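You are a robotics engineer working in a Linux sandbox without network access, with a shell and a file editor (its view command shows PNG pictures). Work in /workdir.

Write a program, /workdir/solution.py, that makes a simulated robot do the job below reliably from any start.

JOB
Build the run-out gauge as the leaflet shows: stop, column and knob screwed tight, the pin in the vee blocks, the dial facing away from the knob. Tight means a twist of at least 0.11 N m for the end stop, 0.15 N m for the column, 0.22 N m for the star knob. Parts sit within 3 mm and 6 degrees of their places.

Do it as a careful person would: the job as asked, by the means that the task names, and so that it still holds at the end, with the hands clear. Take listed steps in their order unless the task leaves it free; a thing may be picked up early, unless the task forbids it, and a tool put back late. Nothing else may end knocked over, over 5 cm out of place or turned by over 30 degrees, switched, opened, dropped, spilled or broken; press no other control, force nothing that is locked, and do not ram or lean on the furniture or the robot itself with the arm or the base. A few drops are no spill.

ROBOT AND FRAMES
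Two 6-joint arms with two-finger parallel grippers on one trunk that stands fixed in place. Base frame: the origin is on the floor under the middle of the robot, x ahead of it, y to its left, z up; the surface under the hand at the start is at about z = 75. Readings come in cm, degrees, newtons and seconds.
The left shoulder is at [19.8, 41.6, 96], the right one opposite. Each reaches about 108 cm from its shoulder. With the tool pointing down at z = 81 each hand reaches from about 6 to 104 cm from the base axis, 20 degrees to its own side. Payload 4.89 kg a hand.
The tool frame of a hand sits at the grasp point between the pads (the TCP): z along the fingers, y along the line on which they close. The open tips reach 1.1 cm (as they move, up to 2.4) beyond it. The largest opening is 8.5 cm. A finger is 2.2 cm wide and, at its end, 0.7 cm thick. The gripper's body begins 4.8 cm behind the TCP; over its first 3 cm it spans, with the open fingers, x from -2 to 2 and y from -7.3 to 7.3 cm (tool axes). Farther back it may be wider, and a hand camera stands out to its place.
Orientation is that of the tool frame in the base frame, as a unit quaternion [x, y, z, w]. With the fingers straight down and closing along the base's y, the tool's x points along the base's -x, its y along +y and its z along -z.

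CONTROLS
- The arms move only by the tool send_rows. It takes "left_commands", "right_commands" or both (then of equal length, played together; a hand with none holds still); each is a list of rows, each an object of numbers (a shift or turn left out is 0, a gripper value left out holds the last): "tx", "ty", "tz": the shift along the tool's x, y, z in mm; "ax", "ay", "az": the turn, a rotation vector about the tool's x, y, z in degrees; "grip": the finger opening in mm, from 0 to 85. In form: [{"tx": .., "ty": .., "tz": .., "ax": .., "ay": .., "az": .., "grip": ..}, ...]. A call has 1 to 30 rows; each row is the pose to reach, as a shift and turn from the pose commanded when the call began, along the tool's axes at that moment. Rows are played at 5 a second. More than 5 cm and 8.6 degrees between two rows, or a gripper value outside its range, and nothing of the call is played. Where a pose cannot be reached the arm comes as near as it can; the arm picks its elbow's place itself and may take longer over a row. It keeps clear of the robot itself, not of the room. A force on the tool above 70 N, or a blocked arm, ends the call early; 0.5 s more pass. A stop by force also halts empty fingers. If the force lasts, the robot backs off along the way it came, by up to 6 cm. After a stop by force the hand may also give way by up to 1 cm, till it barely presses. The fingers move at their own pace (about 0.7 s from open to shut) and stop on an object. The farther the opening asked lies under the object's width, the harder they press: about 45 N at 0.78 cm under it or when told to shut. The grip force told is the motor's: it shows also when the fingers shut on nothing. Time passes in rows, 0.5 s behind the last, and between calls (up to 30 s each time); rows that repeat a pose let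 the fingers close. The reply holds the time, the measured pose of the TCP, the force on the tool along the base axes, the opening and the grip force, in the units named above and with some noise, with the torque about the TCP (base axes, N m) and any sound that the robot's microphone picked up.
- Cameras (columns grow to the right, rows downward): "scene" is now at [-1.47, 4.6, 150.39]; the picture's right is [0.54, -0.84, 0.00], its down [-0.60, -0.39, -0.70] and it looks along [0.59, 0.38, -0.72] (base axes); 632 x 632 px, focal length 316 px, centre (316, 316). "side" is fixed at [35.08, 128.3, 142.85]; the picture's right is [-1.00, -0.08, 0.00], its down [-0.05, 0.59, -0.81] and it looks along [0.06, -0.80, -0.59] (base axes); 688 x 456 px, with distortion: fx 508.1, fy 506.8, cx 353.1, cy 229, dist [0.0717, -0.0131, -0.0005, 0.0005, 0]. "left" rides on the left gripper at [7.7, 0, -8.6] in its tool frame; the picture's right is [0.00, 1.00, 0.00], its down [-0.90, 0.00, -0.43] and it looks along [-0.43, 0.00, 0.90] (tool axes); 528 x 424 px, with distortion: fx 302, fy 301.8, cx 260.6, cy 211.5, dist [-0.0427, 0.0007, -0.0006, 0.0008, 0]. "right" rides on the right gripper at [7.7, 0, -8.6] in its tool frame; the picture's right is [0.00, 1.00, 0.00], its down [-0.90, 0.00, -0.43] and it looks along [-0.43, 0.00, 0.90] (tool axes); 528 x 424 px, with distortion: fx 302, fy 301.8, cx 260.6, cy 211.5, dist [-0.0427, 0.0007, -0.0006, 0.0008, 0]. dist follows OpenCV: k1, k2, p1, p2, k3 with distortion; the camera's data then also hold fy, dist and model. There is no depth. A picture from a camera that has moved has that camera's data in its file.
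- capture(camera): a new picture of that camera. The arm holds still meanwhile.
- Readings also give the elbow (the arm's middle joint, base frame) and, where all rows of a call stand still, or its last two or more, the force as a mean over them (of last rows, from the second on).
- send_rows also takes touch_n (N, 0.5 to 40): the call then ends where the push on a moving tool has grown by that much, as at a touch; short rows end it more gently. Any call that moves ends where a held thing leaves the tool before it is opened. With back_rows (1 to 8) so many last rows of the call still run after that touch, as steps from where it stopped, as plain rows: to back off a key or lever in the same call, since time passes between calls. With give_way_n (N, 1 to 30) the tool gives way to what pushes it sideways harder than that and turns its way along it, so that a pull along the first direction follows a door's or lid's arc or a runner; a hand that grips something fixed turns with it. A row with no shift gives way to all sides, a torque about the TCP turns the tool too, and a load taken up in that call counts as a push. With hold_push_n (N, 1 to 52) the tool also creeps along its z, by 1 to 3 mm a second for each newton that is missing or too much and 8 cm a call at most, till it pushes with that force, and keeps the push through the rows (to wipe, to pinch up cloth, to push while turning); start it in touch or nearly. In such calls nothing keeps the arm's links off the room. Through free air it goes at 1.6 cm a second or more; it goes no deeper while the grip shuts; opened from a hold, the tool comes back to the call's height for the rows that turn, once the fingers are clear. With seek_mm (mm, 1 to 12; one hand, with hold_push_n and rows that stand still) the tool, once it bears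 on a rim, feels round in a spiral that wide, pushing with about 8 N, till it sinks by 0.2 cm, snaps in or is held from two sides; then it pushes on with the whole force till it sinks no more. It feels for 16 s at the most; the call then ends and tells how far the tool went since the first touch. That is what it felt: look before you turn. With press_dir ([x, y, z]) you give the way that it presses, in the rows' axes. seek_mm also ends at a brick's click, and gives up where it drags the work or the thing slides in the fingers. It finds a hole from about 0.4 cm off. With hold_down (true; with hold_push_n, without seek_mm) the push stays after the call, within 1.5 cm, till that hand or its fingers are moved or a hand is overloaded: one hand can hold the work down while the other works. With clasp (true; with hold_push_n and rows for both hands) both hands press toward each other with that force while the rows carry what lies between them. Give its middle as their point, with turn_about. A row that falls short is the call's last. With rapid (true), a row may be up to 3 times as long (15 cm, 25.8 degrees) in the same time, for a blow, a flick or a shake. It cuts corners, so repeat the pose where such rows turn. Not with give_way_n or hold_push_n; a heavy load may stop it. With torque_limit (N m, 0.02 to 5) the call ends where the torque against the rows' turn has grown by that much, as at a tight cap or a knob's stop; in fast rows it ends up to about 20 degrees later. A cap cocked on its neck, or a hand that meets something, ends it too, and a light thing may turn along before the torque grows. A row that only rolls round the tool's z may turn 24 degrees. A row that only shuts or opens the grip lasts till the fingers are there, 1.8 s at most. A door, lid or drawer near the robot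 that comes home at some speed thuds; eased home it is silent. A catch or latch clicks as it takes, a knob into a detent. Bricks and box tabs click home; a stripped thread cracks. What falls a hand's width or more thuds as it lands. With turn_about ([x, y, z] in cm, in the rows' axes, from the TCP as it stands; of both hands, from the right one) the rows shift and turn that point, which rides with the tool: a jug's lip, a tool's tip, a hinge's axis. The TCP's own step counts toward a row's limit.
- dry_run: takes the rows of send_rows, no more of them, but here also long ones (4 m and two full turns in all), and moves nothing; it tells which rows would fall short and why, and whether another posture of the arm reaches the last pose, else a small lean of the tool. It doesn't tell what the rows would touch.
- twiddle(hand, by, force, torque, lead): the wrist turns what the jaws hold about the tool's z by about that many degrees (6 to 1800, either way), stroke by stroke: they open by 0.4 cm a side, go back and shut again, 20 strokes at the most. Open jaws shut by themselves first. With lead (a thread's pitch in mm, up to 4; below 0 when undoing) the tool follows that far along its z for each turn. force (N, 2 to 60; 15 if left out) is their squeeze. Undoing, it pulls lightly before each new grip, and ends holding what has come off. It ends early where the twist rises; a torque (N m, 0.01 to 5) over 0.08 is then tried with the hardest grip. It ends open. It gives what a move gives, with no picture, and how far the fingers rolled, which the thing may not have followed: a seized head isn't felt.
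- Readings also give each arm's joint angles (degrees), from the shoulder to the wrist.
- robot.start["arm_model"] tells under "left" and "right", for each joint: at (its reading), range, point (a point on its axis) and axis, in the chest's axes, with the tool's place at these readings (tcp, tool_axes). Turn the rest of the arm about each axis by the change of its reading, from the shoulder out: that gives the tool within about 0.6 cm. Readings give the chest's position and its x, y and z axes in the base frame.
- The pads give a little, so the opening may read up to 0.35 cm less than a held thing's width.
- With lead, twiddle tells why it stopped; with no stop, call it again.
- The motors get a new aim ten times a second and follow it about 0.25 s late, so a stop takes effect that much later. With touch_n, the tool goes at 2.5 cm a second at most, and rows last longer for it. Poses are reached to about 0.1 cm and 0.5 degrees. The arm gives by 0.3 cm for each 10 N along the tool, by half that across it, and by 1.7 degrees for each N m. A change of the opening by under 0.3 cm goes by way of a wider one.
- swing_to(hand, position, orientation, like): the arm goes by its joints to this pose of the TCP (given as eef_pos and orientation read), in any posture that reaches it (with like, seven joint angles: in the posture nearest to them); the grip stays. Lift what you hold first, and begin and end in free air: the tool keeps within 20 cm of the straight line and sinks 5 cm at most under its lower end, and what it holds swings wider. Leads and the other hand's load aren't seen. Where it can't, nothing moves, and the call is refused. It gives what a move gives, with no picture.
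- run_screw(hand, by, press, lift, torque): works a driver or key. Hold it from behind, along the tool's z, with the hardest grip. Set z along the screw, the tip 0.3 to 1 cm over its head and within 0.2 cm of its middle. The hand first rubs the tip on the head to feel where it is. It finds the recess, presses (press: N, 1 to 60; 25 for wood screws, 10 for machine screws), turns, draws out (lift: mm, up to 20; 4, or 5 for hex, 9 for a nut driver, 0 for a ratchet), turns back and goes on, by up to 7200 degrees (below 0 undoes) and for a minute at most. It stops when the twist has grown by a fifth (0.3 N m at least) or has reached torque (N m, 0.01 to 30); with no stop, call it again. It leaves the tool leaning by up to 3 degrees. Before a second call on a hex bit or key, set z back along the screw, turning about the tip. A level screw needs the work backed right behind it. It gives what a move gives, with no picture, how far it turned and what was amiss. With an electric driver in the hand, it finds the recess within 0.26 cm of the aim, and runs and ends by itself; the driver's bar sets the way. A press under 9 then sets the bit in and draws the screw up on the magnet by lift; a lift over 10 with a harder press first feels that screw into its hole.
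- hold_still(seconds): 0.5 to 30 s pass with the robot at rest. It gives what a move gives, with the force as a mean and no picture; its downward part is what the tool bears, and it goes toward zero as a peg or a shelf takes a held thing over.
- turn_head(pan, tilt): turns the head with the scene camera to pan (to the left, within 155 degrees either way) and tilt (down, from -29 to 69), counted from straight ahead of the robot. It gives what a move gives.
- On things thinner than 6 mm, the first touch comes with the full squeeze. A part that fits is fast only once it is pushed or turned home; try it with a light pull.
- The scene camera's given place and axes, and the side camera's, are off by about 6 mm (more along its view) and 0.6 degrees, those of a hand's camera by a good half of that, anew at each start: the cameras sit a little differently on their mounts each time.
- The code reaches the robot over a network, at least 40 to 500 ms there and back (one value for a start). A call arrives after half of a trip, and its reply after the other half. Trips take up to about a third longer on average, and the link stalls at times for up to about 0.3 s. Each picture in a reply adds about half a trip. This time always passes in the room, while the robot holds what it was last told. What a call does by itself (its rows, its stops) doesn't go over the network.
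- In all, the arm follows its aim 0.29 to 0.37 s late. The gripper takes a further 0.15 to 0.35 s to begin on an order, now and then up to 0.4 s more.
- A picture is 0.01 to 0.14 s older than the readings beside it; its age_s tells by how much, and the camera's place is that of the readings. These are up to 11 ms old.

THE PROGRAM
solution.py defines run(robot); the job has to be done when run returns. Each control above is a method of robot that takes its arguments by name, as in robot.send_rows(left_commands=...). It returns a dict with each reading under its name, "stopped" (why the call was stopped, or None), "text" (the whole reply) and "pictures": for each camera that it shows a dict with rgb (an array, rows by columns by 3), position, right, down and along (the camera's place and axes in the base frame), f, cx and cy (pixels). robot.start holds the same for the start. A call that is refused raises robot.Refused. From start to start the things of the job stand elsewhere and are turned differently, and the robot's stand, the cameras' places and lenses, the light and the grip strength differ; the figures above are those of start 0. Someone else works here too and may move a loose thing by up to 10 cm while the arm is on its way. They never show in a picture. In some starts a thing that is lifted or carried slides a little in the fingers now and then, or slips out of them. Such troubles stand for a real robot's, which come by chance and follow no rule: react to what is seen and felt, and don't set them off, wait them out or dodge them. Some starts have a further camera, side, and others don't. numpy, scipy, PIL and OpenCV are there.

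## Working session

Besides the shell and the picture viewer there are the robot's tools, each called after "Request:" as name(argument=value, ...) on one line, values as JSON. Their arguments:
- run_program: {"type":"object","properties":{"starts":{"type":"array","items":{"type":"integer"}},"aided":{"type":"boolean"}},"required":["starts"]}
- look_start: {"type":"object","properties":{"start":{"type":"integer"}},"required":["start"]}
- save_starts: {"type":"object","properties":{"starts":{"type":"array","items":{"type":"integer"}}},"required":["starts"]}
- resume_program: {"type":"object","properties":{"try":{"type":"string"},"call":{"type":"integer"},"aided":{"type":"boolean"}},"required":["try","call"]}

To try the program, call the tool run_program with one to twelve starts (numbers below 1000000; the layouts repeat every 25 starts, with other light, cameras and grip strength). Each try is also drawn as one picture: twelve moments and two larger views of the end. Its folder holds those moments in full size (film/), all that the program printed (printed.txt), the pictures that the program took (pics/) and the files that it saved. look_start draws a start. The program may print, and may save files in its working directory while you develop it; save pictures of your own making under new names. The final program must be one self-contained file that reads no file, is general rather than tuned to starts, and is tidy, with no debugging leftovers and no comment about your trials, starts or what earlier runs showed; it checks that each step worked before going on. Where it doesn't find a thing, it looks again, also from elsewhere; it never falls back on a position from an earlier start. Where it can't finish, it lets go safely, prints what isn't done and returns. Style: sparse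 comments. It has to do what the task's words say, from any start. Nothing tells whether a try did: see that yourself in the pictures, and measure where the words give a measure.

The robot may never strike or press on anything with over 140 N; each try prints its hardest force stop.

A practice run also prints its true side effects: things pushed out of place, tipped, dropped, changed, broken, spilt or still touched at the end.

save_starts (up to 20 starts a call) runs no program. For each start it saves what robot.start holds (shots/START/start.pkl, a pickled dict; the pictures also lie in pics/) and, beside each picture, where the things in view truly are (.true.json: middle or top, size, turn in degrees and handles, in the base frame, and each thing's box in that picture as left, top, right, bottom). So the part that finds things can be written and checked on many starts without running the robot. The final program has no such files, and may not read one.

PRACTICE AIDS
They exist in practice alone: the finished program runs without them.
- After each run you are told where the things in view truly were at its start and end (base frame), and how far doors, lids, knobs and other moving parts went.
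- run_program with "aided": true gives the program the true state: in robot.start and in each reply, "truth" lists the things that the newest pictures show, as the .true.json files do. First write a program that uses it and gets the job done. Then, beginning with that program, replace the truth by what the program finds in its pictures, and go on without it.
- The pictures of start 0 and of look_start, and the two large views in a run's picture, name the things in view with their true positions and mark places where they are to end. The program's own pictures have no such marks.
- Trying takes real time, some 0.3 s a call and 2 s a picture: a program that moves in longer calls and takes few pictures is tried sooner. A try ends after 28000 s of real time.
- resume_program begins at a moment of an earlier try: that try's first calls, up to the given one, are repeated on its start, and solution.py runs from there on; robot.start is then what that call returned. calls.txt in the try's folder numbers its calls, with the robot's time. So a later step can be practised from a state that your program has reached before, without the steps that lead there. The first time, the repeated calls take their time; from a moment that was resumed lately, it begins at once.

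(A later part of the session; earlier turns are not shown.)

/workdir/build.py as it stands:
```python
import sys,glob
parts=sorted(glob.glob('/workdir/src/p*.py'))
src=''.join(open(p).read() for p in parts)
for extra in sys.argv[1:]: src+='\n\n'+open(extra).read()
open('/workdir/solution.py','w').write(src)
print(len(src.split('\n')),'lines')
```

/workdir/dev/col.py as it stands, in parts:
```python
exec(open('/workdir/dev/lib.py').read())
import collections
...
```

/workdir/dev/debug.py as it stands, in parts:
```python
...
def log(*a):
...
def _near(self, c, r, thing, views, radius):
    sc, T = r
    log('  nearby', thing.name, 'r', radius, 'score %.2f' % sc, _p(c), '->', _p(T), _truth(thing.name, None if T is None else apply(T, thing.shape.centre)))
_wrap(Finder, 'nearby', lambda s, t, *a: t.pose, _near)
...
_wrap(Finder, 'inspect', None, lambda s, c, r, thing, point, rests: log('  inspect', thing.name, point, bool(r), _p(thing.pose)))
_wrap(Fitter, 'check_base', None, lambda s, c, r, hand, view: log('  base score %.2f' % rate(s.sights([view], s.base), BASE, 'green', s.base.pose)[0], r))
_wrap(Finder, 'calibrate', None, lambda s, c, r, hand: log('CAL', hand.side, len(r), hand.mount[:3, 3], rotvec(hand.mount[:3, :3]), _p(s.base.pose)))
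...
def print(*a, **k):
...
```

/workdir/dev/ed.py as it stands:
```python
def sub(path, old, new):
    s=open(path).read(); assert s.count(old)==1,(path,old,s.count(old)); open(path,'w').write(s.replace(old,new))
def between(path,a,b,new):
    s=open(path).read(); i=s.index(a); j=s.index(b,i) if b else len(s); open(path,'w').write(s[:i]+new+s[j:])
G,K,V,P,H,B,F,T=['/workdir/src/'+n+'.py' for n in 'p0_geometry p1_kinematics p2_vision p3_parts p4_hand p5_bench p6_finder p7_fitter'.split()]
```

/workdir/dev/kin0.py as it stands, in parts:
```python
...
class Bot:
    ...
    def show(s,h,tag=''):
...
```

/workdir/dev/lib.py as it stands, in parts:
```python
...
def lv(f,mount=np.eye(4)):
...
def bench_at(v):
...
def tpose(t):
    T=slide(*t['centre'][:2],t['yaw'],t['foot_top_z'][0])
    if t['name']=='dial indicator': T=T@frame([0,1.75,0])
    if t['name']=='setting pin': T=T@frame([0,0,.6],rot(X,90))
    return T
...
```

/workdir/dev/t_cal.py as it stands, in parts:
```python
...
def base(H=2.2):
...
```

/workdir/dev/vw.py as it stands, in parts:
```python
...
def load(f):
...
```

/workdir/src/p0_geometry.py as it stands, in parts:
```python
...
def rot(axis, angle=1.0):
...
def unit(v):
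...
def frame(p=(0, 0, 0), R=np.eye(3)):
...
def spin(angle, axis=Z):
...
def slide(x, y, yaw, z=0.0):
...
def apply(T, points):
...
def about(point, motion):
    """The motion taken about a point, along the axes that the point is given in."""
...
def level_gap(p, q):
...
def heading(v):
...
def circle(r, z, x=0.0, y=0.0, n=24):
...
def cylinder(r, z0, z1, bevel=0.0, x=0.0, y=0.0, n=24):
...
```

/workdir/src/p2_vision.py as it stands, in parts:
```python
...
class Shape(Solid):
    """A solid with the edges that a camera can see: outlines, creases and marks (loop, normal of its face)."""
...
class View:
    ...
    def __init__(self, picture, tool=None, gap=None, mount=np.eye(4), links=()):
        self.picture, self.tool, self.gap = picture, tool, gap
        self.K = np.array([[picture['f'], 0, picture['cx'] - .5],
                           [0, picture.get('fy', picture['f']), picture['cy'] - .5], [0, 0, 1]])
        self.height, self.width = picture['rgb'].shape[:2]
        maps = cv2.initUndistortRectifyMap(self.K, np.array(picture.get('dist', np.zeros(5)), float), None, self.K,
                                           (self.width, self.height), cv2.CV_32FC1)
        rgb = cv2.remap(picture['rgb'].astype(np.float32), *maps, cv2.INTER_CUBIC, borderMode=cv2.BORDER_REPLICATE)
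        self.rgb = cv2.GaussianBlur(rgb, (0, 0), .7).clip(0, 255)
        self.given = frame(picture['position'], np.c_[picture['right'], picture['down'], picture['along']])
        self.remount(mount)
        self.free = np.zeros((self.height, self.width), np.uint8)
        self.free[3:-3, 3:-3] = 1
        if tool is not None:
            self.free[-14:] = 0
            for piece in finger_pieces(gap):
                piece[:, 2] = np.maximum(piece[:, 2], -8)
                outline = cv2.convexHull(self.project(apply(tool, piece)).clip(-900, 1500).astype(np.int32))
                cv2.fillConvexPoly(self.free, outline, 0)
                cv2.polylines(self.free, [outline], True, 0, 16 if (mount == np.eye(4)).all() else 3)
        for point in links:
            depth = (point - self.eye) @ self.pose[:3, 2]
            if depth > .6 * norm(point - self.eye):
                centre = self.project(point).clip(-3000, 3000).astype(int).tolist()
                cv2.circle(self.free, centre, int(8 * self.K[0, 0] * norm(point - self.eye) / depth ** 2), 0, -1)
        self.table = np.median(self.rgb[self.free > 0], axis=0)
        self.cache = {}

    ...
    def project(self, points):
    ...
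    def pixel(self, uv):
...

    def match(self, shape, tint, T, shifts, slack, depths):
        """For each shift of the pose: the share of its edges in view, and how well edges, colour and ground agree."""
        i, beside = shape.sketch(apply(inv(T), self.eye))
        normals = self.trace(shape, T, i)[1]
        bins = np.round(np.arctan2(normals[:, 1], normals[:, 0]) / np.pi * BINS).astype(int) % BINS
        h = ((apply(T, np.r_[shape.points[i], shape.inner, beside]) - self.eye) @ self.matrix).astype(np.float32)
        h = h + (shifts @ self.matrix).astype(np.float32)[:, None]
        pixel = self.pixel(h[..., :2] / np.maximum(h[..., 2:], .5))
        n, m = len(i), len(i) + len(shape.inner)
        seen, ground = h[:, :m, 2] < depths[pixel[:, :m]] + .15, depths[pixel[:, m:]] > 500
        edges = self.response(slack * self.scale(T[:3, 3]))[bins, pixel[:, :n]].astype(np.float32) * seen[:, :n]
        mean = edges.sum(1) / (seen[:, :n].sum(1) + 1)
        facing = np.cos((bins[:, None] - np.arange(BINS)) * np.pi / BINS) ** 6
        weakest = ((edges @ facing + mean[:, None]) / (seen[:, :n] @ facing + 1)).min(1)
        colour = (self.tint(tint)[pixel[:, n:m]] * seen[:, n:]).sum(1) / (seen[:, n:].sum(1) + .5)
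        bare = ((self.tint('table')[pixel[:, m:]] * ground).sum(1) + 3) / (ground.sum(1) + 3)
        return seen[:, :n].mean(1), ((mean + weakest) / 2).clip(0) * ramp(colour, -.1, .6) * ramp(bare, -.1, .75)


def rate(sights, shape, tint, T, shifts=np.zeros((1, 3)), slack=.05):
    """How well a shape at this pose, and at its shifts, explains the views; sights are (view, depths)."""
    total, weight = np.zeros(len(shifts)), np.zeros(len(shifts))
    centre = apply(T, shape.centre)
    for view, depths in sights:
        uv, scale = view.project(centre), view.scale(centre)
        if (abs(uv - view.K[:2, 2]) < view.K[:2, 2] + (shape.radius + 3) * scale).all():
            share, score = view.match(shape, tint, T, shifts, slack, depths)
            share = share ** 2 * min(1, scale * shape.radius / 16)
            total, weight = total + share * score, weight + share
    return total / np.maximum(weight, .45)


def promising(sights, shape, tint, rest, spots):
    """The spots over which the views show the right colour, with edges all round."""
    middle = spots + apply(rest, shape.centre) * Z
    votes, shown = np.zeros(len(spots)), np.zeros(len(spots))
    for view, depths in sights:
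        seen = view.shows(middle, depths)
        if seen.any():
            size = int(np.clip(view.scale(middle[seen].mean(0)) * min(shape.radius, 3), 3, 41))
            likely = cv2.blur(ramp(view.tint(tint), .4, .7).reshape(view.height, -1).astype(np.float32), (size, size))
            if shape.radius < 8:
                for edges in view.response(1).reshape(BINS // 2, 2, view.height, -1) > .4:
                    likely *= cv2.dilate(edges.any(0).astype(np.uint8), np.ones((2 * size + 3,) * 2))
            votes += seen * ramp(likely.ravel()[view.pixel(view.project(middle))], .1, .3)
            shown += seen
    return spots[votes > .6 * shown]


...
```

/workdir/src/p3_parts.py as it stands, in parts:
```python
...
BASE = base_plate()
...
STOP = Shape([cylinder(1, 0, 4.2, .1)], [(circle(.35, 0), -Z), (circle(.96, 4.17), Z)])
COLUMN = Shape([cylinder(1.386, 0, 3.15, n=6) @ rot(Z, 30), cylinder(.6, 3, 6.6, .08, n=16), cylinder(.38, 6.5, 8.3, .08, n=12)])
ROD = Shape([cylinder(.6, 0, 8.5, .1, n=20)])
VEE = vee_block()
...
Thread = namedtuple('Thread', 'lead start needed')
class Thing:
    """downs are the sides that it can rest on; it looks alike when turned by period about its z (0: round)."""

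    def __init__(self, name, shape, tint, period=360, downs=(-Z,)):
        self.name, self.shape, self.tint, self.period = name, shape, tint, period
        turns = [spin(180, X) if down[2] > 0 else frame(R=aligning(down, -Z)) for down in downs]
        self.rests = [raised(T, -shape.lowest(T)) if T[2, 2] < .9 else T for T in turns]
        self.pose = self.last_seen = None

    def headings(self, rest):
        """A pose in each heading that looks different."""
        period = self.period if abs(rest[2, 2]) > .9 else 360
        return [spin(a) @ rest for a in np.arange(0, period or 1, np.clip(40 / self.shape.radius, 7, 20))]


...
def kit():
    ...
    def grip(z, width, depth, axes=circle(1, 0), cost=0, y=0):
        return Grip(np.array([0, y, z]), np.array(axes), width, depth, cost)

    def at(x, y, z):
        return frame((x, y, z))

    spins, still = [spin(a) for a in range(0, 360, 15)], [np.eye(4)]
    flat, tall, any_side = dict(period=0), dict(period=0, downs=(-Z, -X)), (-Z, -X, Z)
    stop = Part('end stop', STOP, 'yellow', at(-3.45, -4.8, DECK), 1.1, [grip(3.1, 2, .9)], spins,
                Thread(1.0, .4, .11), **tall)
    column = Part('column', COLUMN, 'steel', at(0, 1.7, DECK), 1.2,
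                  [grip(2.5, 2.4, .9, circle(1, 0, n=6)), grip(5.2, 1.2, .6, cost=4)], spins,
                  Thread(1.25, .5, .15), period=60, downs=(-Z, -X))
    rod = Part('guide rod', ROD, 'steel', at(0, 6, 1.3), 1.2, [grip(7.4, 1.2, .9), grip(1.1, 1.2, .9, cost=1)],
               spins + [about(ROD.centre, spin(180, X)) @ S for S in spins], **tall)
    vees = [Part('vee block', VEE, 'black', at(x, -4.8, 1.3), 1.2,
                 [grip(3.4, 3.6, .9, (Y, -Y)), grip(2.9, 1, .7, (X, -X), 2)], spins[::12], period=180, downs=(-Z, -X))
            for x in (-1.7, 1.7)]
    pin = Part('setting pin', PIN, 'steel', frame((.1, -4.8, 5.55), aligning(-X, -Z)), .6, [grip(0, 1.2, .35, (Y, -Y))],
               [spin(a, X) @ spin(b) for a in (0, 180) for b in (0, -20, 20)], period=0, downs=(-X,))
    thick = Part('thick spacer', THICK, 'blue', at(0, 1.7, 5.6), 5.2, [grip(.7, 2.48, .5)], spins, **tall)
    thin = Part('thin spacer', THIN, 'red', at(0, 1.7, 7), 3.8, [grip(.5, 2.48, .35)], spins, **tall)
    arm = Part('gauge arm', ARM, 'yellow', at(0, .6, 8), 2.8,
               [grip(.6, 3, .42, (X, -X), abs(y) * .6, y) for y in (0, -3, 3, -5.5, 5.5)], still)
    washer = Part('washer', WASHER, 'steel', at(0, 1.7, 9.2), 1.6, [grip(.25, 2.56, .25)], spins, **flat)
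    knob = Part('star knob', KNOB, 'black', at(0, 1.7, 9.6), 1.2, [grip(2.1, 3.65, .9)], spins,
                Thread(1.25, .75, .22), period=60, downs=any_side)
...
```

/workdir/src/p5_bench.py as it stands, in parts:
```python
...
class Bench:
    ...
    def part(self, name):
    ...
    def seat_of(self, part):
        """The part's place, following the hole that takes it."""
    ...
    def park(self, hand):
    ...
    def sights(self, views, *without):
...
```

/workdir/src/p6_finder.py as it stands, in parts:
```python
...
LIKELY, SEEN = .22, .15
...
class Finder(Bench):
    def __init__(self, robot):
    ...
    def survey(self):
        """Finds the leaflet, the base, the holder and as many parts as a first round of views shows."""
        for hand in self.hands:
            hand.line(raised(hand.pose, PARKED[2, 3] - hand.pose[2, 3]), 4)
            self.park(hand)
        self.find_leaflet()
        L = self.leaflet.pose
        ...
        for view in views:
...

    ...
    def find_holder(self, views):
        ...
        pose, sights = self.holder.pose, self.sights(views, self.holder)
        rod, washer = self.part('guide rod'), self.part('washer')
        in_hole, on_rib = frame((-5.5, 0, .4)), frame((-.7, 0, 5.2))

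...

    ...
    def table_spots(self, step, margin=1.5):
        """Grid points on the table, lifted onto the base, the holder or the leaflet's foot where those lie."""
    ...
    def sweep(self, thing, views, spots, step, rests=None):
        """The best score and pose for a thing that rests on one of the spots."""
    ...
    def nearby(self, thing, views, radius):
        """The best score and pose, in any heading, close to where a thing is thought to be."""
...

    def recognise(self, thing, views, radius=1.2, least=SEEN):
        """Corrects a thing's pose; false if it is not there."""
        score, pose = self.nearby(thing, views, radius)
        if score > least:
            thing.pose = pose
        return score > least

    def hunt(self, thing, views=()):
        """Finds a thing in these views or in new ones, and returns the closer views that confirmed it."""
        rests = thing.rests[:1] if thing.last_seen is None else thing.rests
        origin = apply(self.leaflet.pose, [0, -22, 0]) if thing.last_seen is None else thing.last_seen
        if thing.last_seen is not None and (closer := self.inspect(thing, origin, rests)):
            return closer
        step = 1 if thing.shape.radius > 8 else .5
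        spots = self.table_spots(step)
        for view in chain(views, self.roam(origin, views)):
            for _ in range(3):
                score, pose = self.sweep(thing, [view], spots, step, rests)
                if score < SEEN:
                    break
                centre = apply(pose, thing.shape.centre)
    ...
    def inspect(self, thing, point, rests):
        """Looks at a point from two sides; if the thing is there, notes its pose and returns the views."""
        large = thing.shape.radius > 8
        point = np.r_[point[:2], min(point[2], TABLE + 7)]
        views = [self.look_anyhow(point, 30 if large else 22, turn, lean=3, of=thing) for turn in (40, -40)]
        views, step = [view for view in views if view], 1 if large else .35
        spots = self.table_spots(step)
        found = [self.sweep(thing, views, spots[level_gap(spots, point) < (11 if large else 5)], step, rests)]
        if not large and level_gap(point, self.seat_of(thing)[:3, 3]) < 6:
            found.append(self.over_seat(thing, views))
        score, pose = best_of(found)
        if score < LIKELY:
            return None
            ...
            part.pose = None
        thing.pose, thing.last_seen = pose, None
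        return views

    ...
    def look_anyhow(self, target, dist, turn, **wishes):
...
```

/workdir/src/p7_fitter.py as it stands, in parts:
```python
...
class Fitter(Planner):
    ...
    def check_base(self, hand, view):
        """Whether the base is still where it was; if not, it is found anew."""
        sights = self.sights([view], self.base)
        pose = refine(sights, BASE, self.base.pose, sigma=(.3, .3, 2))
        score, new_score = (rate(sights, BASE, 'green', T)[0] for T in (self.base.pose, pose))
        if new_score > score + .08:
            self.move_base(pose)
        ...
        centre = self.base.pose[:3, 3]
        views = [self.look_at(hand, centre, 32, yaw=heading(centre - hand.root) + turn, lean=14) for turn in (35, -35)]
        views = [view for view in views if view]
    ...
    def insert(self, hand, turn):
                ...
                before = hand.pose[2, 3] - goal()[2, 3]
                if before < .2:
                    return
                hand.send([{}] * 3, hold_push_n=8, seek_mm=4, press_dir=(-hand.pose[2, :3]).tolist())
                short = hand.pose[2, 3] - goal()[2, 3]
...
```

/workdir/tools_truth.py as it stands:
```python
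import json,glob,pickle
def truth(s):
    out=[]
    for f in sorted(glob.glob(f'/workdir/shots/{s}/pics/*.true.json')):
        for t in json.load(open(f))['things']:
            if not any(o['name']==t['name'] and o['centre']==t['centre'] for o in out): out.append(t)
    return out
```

View /workdir/pics/show.png

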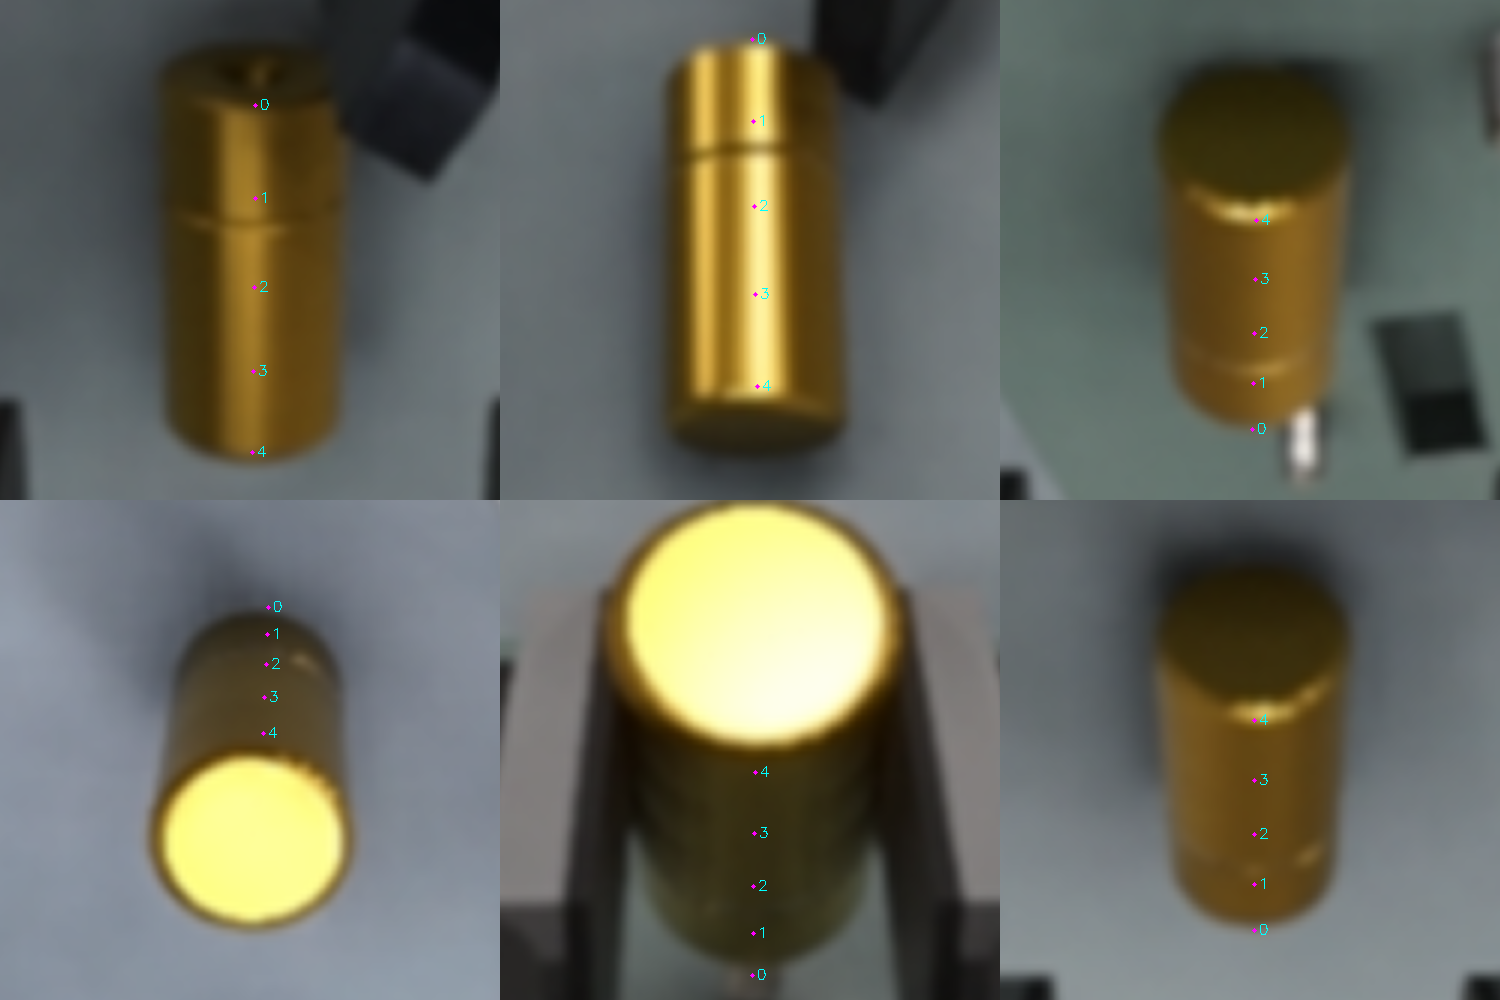

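```bash
cd /workdir && cat > dev/t_x.py <<'E'
exec(open('/workdir/dev/lib.py').read())
C=[]
for fn in sorted(glob.glob('runs/01[23]_start*/v*.pkl')):
    d=pickle.load(open(fn,'rb'))
    if not d[5]: continue
    eye=(frame(d[0]['position'],np.c_[d[0]['right'],d[0]['down'],d[0]['along']])@d[3])
    for t in d[5]:
        if t['name'] in('setting pin','guide rod'):
            c=np.array(t['centre']); 
            if t['name']=='guide rod': c[2]=83.5
            l=apply(inv(eye),c)
            if l[2]<27 and abs(l[0]/l[2])<.7 and -.55<l[1]/l[2]<.15 and (d[3]!=np.eye(4)).any():
                ax=rot(Z,t['yaw'])@Y; C.append((t['name'],l[2],fn,c,unit(eye[:3,3]-c)@ax,t['yaw']))
ims=[]
P=[c for c in C if c[0]=='setting pin']; Rr=[c for c in C if c[0]=='guide rod']
sel=sorted(P,key=lambda c:-c[4]/c[1])[:4]+sorted(P,key=lambda c:c[4]/c[1])[:4]+sorted(Rr,key=lambda c:c[1])[:4]
for n,dd,fn,c,facing,y in sel:
    v=lv(fn); k=110*dd/302/1.6; u=v.project(c)
    M=np.array([[k,0,200-k*u[0]],[0,k,200-k*u[1]]]); im=cv2.warpAffine(v.rgb.astype(np.uint8),M,(400,400),flags=cv2.INTER_CUBIC)
    if n=='setting pin':
        e=(v.project(c+3*(rot(Z,y)@Y))-u)*k+200; cv2.circle(im,e.astype(int),4,(255,0,0),-1)
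    cv2.putText(im,'%s %.0f %.2f'%(fn[9:],dd,facing),(3,15),0,.5,(255,255,0)); ims.append(im)
cv2.imwrite('pics/show.png',np.vstack([np.hstack(ims[i:i+4]) for i in (0,4,8)])[...,::-1])
E
python3 dev/t_x.py
```

```text
(no output)
```

View /workdir/pics/show.png

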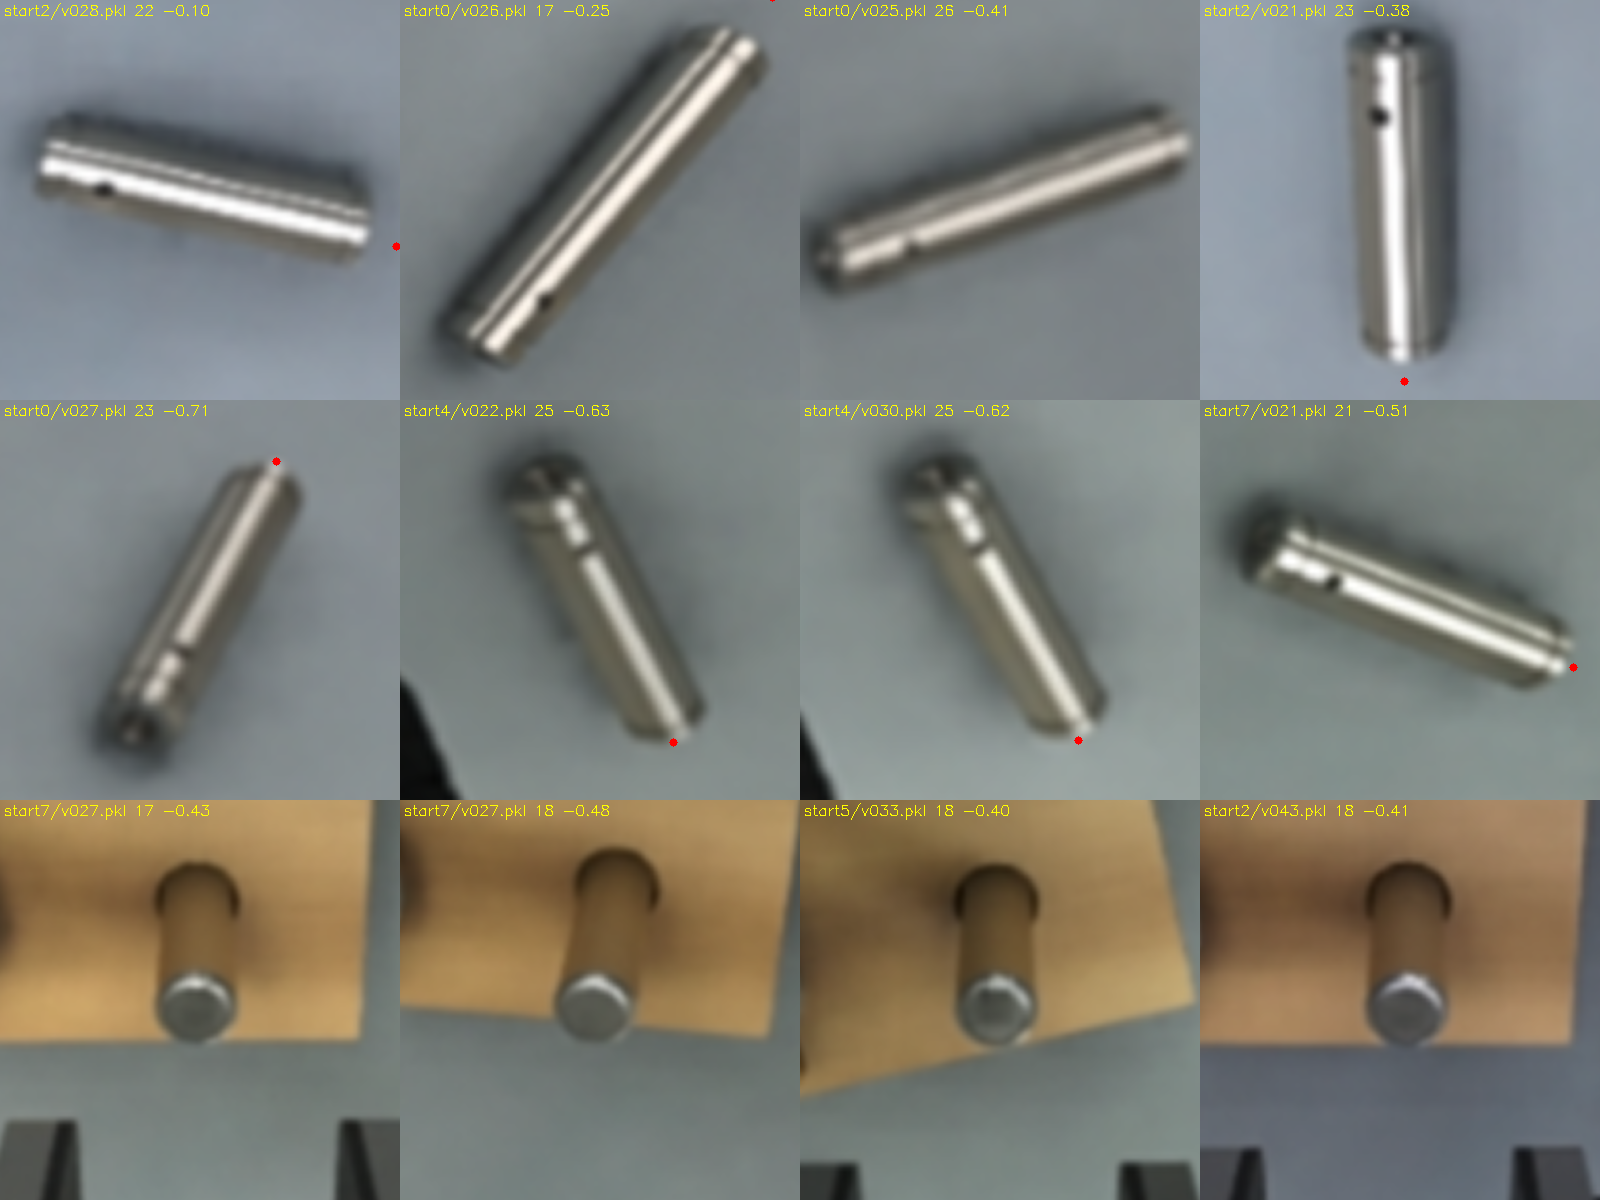

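```bash
cd /workdir && python3 - <<'E'
exec(open('dev/ed.py').read())
sub(V,"    def match(self, shape, tint",'''    def roughness(self, T, radius, z):
        """How much the brightness changes along a cylinder about this height, on the side that faces the camera."""
        facing = heading(apply(inv(T), self.eye))
        rim = np.array([rot(Z, facing + a) @ X for a in range(-60, 61, 8)]) * radius
        uv = self.project(apply(T, rim[:, None] + np.outer(z + np.arange(-.35, .36, .07), Z))).astype(np.float32)
        if not self.free.ravel()[self.pixel(uv)].all():
            return np.nan
        shade = np.log(cv2.remap(self.rgb, uv[..., 0], uv[..., 1], cv2.INTER_LINEAR).mean(2) + 25)
        return ((shade[:, 4:] - 2 * shade[:, 2:-2] + shade[:, :-4]) ** 2).mean()

    def match(self, shape, tint''')
between(V,"def rate(sights","def promising",'''def rate(sights, shape, tint, T, shifts=np.zeros((1, 3)), slack=.05, least_seen=.45):
    """How well a shape at this pose, and at its shifts, explains the views; sights are (view, depths)."""
    total, weight = np.zeros(len(shifts)), np.zeros(len(shifts))
    centre = apply(T, shape.centre)
    for view, depths in sights:
        uv, scale = view.project(centre), view.scale(centre)
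        if (abs(uv - view.K[:2, 2]) < view.K[:2, 2] + (shape.radius + 3) * scale).all():
            share, score = view.match(shape, tint, T, shifts, slack, depths)
            share = share ** 2 * min(1, scale * shape.radius / 16)
            total, weight = total + share * score, weight + share
    return total / np.maximum(weight, least_seen)


def exposure(sights, shape, T):
    """The largest share of a shape's edges that one of the views would show."""
    return max((view.match(shape, 'table', T, np.zeros((1, 3)), .05, depths)[0][0] for view, depths in sights), default=0)


''')
sub(P,"ROD = Shape([cylinder(.6, 0, 8.5, .1, n=20)])","ROD = Shape([cylinder(.6, 0, 8.5, .1, n=20)], [(circle(.55, 8.47), Z)], painted=[cylinder(.6, 8.3, 8.5)])")
sub(P,"""    def __init__(self, name, shape, tint, period=360, downs=(-Z,)):
        self.name, self.shape, self.tint, self.period = name, shape, tint, period""","""    def __init__(self, name, shape, tint, period=360, downs=(-Z,), notch=None):
        self.name, self.shape, self.tint, self.period, self.notch = name, shape, tint, period, notch""")
sub(P,'''it looks alike when turned by period about its z (0: round)."""''','''it looks alike when turned by period about its z (0: round).

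    A plain cylinder's ends are told apart by a notch at a height along it.
    """''')
sub(P,"Thread(1.0, .4, .11), **tall)","Thread(1.0, .4, .11), period=0, downs=any_side, notch=1.3)")
sub(P,"[spin(a, X) @ spin(b) for a in (0, 180) for b in (0, -20, 20)], period=0, downs=(-X,))","spins, period=0, downs=(-X,), notch=-1.45)")
between(F,"    def recognise(self","    def hunt(",'''    def recognise(self, thing, views, radius=1.2, least=SEEN):
        """Corrects a thing's pose; false if it is not there."""
        pose = self.nearby(thing, views, radius)[1]
        if pose is None or rate(self.sights(views, thing), thing.shape, thing.tint, pose, least_seen=.15)[0] < least:
            return False
        thing.pose = self.endways(thing, pose, views, thing.pose[:3, 2])
        return True

    def endways(self, thing, pose, views, direction):
        """The pose of a lying cylinder, pointing this way unless its notch shows at the other end."""
        if thing.notch is None or abs(pose[2, 2]) > .5:
            return pose
        reverse = about(apply(pose, thing.shape.centre), spin(180)) @ pose
        kept, other = sorted((pose, reverse), key=lambda T: -T[:3, 2] @ direction)
        radius = thing.shape.corners[:, 0].max()
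        marks = np.array([[view.roughness(T, radius, thing.notch) for T in (kept, other)] for view in views])
        here, there = marks[np.isfinite(marks).all(1)].sum(0)
        return other if there > 1.5 * here else kept

''')
between(F,"        large = thing.shape.radius > 8\n        point =","        if not large and level_gap",'''        large = thing.shape.radius > 8
        step = 1 if large else .35
        spots, at_seat = self.table_spots(step), not large and level_gap(point, self.seat_of(thing)[:3, 3]) < 4
        point = spots[level_gap(spots, point).argmin()] + Z
        if at_seat:
            point[2] = (point[2] + apply(self.seat_of(thing), thing.shape.centre)[2]) / 2
        views = [self.look_anyhow(point, 30 if large else 22, turn, lean=3, of=thing) for turn in (40, -40)]
        views = [view for view in views if view]
        found = [self.sweep(thing, views, spots[level_gap(spots, point) < (11 if large else 5)], step, rests)]
''')
sub(F,"        if not large and level_gap(point, self.seat_of(thing)[:3, 3]) < 6:\n","        if at_seat:\n")
sub(F,"        thing.pose, thing.last_seen = pose, None\n","        thing.pose, thing.last_seen = self.endways(thing, pose, views, pose[:3, 2]), None\n")
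sub(T,"""        sights = self.sights([view], self.base)
        pose = refine""","""        sights = self.sights([view], self.base)
        if exposure(sights, BASE, self.base.pose) < .3:
            return True
        pose = refine""")
sub(T,"(rate(sights, BASE, 'green', T)[0] for T in (self.base.pose, pose))","(rate(sights, BASE, 'green', T, least_seen=.05)[0] for T in (self.base.pose, pose))")
sub(T,"turn, lean=14) for turn in (35, -35)]","turn, lean=14, of=self.base)\n                 for turn in (35, -35)]")
sub(T,"""                if before < .2:
                    return
""","""                if before < (.2 if part.thread else allowed):
                    return
""")
sub(T,"""        for hand in self.hands:
            self.park(hand)

    def fit_part""","""        self.review()
        for hand in self.hands:
            self.park(hand)

    def review(self):
        centre = apply(self.base.pose, [0, -1, 7])
        views = [self.look_anyhow(centre, 26, turn, elevation=40, lean=8, of=self.base) for turn in (-90, -30, 30, 90)]

    def fit_part""")
sub('dev/debug.py',"log('  nearby', thing.name, 'r', radius, 'score %.2f' % sc,","log('  nearby', thing.name, 'r', radius, 'score %.2f %.2f' % (sc, 0 if T is None else rate(self.sights(views, thing), thing.shape, thing.tint, T, least_seen=.15)[0]),")
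sub('dev/debug.py',"rate(s.sights([view], s.base), BASE, 'green', s.base.pose)[0], r))","rate(s.sights([view], s.base), BASE, 'green', s.base.pose, least_seen=.05)[0], 'exposure %.2f' % exposure(s.sights([view], s.base), BASE, s.base.pose), r))")
E
cat > dev/t_x.py <<'E'
exec(open('/workdir/dev/lib.py').read())
for r,n in (('013_start0',24),('013_start0',25),('013_start0',26),('013_start0',27),('013_start0',29),('013_start0',30),('013_start0',31),('013_start0',34),('013_start0',35)):
    v=lv(f'runs/{r}/v{n:03d}.pkl'); f=bench_at(v); p=f.parts[0]
    t=[t for t in v.truth if t['name']=='end stop'][0]; T=slide(*t['centre'][:2],t['yaw'],t['centre'][2])@spin(-90,X)@frame(-STOP.centre)
    print(n,[round(1e4*v.roughness(P,1,1.3),1) for P in (T,about(apply(T,STOP.centre),spin(180))@T)],end='; ')
print()
for fn in sorted(glob.glob('runs/013_start*/v*.pkl')):
    d=pickle.load(open(fn,'rb'))
    for t in d[5] or []:
        if t['name']=='setting pin' and norm(np.subtract(t['centre'],d[0]['position']))<27 and (d[3]!=np.eye(4)).any():
            v=lv(fn); T=slide(*t['centre'][:2],t['yaw'],t['centre'][2])@spin(-90,X)
            a=[round(1e4*v.roughness(P,.6,-1.45),1) for P in (T,about(T[:3,3],spin(180))@T)]
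            if np.isfinite(a).all(): print(fn[9:-4],*a,end='; ')
print()
for s in (1,2,4,5,7):
    v=lv(sorted(glob.glob(f'runs/013_start{s}/v*.pkl'))[-1]); f=bench_at(v); p=f.part('guide rod'); sc,T=f.nearby(p,[v],1.2)
    print(s,round(sc,2),rate(f.sights([v],p),ROD,'steel',T,least_seen=.15),T[:3,3],[t['centre'] for t in v.truth if t['name']=='guide rod'])
E
python3 dev/t_x.py
```

```text
24 [np.float32(2.9), np.float32(109.0)]; 25 [np.float32(1.6), np.float32(200.1)]; 26 [np.float32(0.6), np.float32(120.5)]; 27 [np.float32(0.4), np.float32(382.6)]; 29 [np.float32(199.2), np.float32(1.5)]; 30 [np.float32(164.2), np.float32(0.7)]; 31 [np.float32(25.8), np.float32(0.2)]; 34 [np.float32(16.3), np.float32(0.2)]; 35 [np.float32(31.9), np.float32(0.1)]; 
start0/v026 333.1 9.0; start0/v027 270.8 4.0; start2/v021 684.4 0.5; start2/v027 789.1 1.0; start2/v028 378.5 30.4; start4/v030 369.0 2.6; start7/v021 800.6 4.8; 
1 0.5 [0.57] [54.66 15.25 75.4 ] [[54.6, 15.3, 79.6]]
2 0.51 [0.59] [ 55.85 -14.93  75.4 ] [[55.8, -15.0, 79.6]]
4 0.53 [0.61] [45.15 25.54 75.4 ] [[45.2, 25.5, 79.6]]
5 0.55 [0.67] [ 58.73 -19.86  75.4 ] [[58.7, -19.8, 79.6]]
7 0.51 [0.59] [47.77 27.43 75.4 ] [[47.8, 27.5, 79.6]]
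```

```bash
cd /workdir && python3 build.py dev/debug.py && python3 dev/t_plan.py 7
```

```text
1787 lines
7 vee:l g0 15>15 | vee:l g1 0>0 | pin:l g0 15>15 | knob:l g0 15>15 | bush:l g0 15>15 | dial:r g0 45>45 turn90 30s
```

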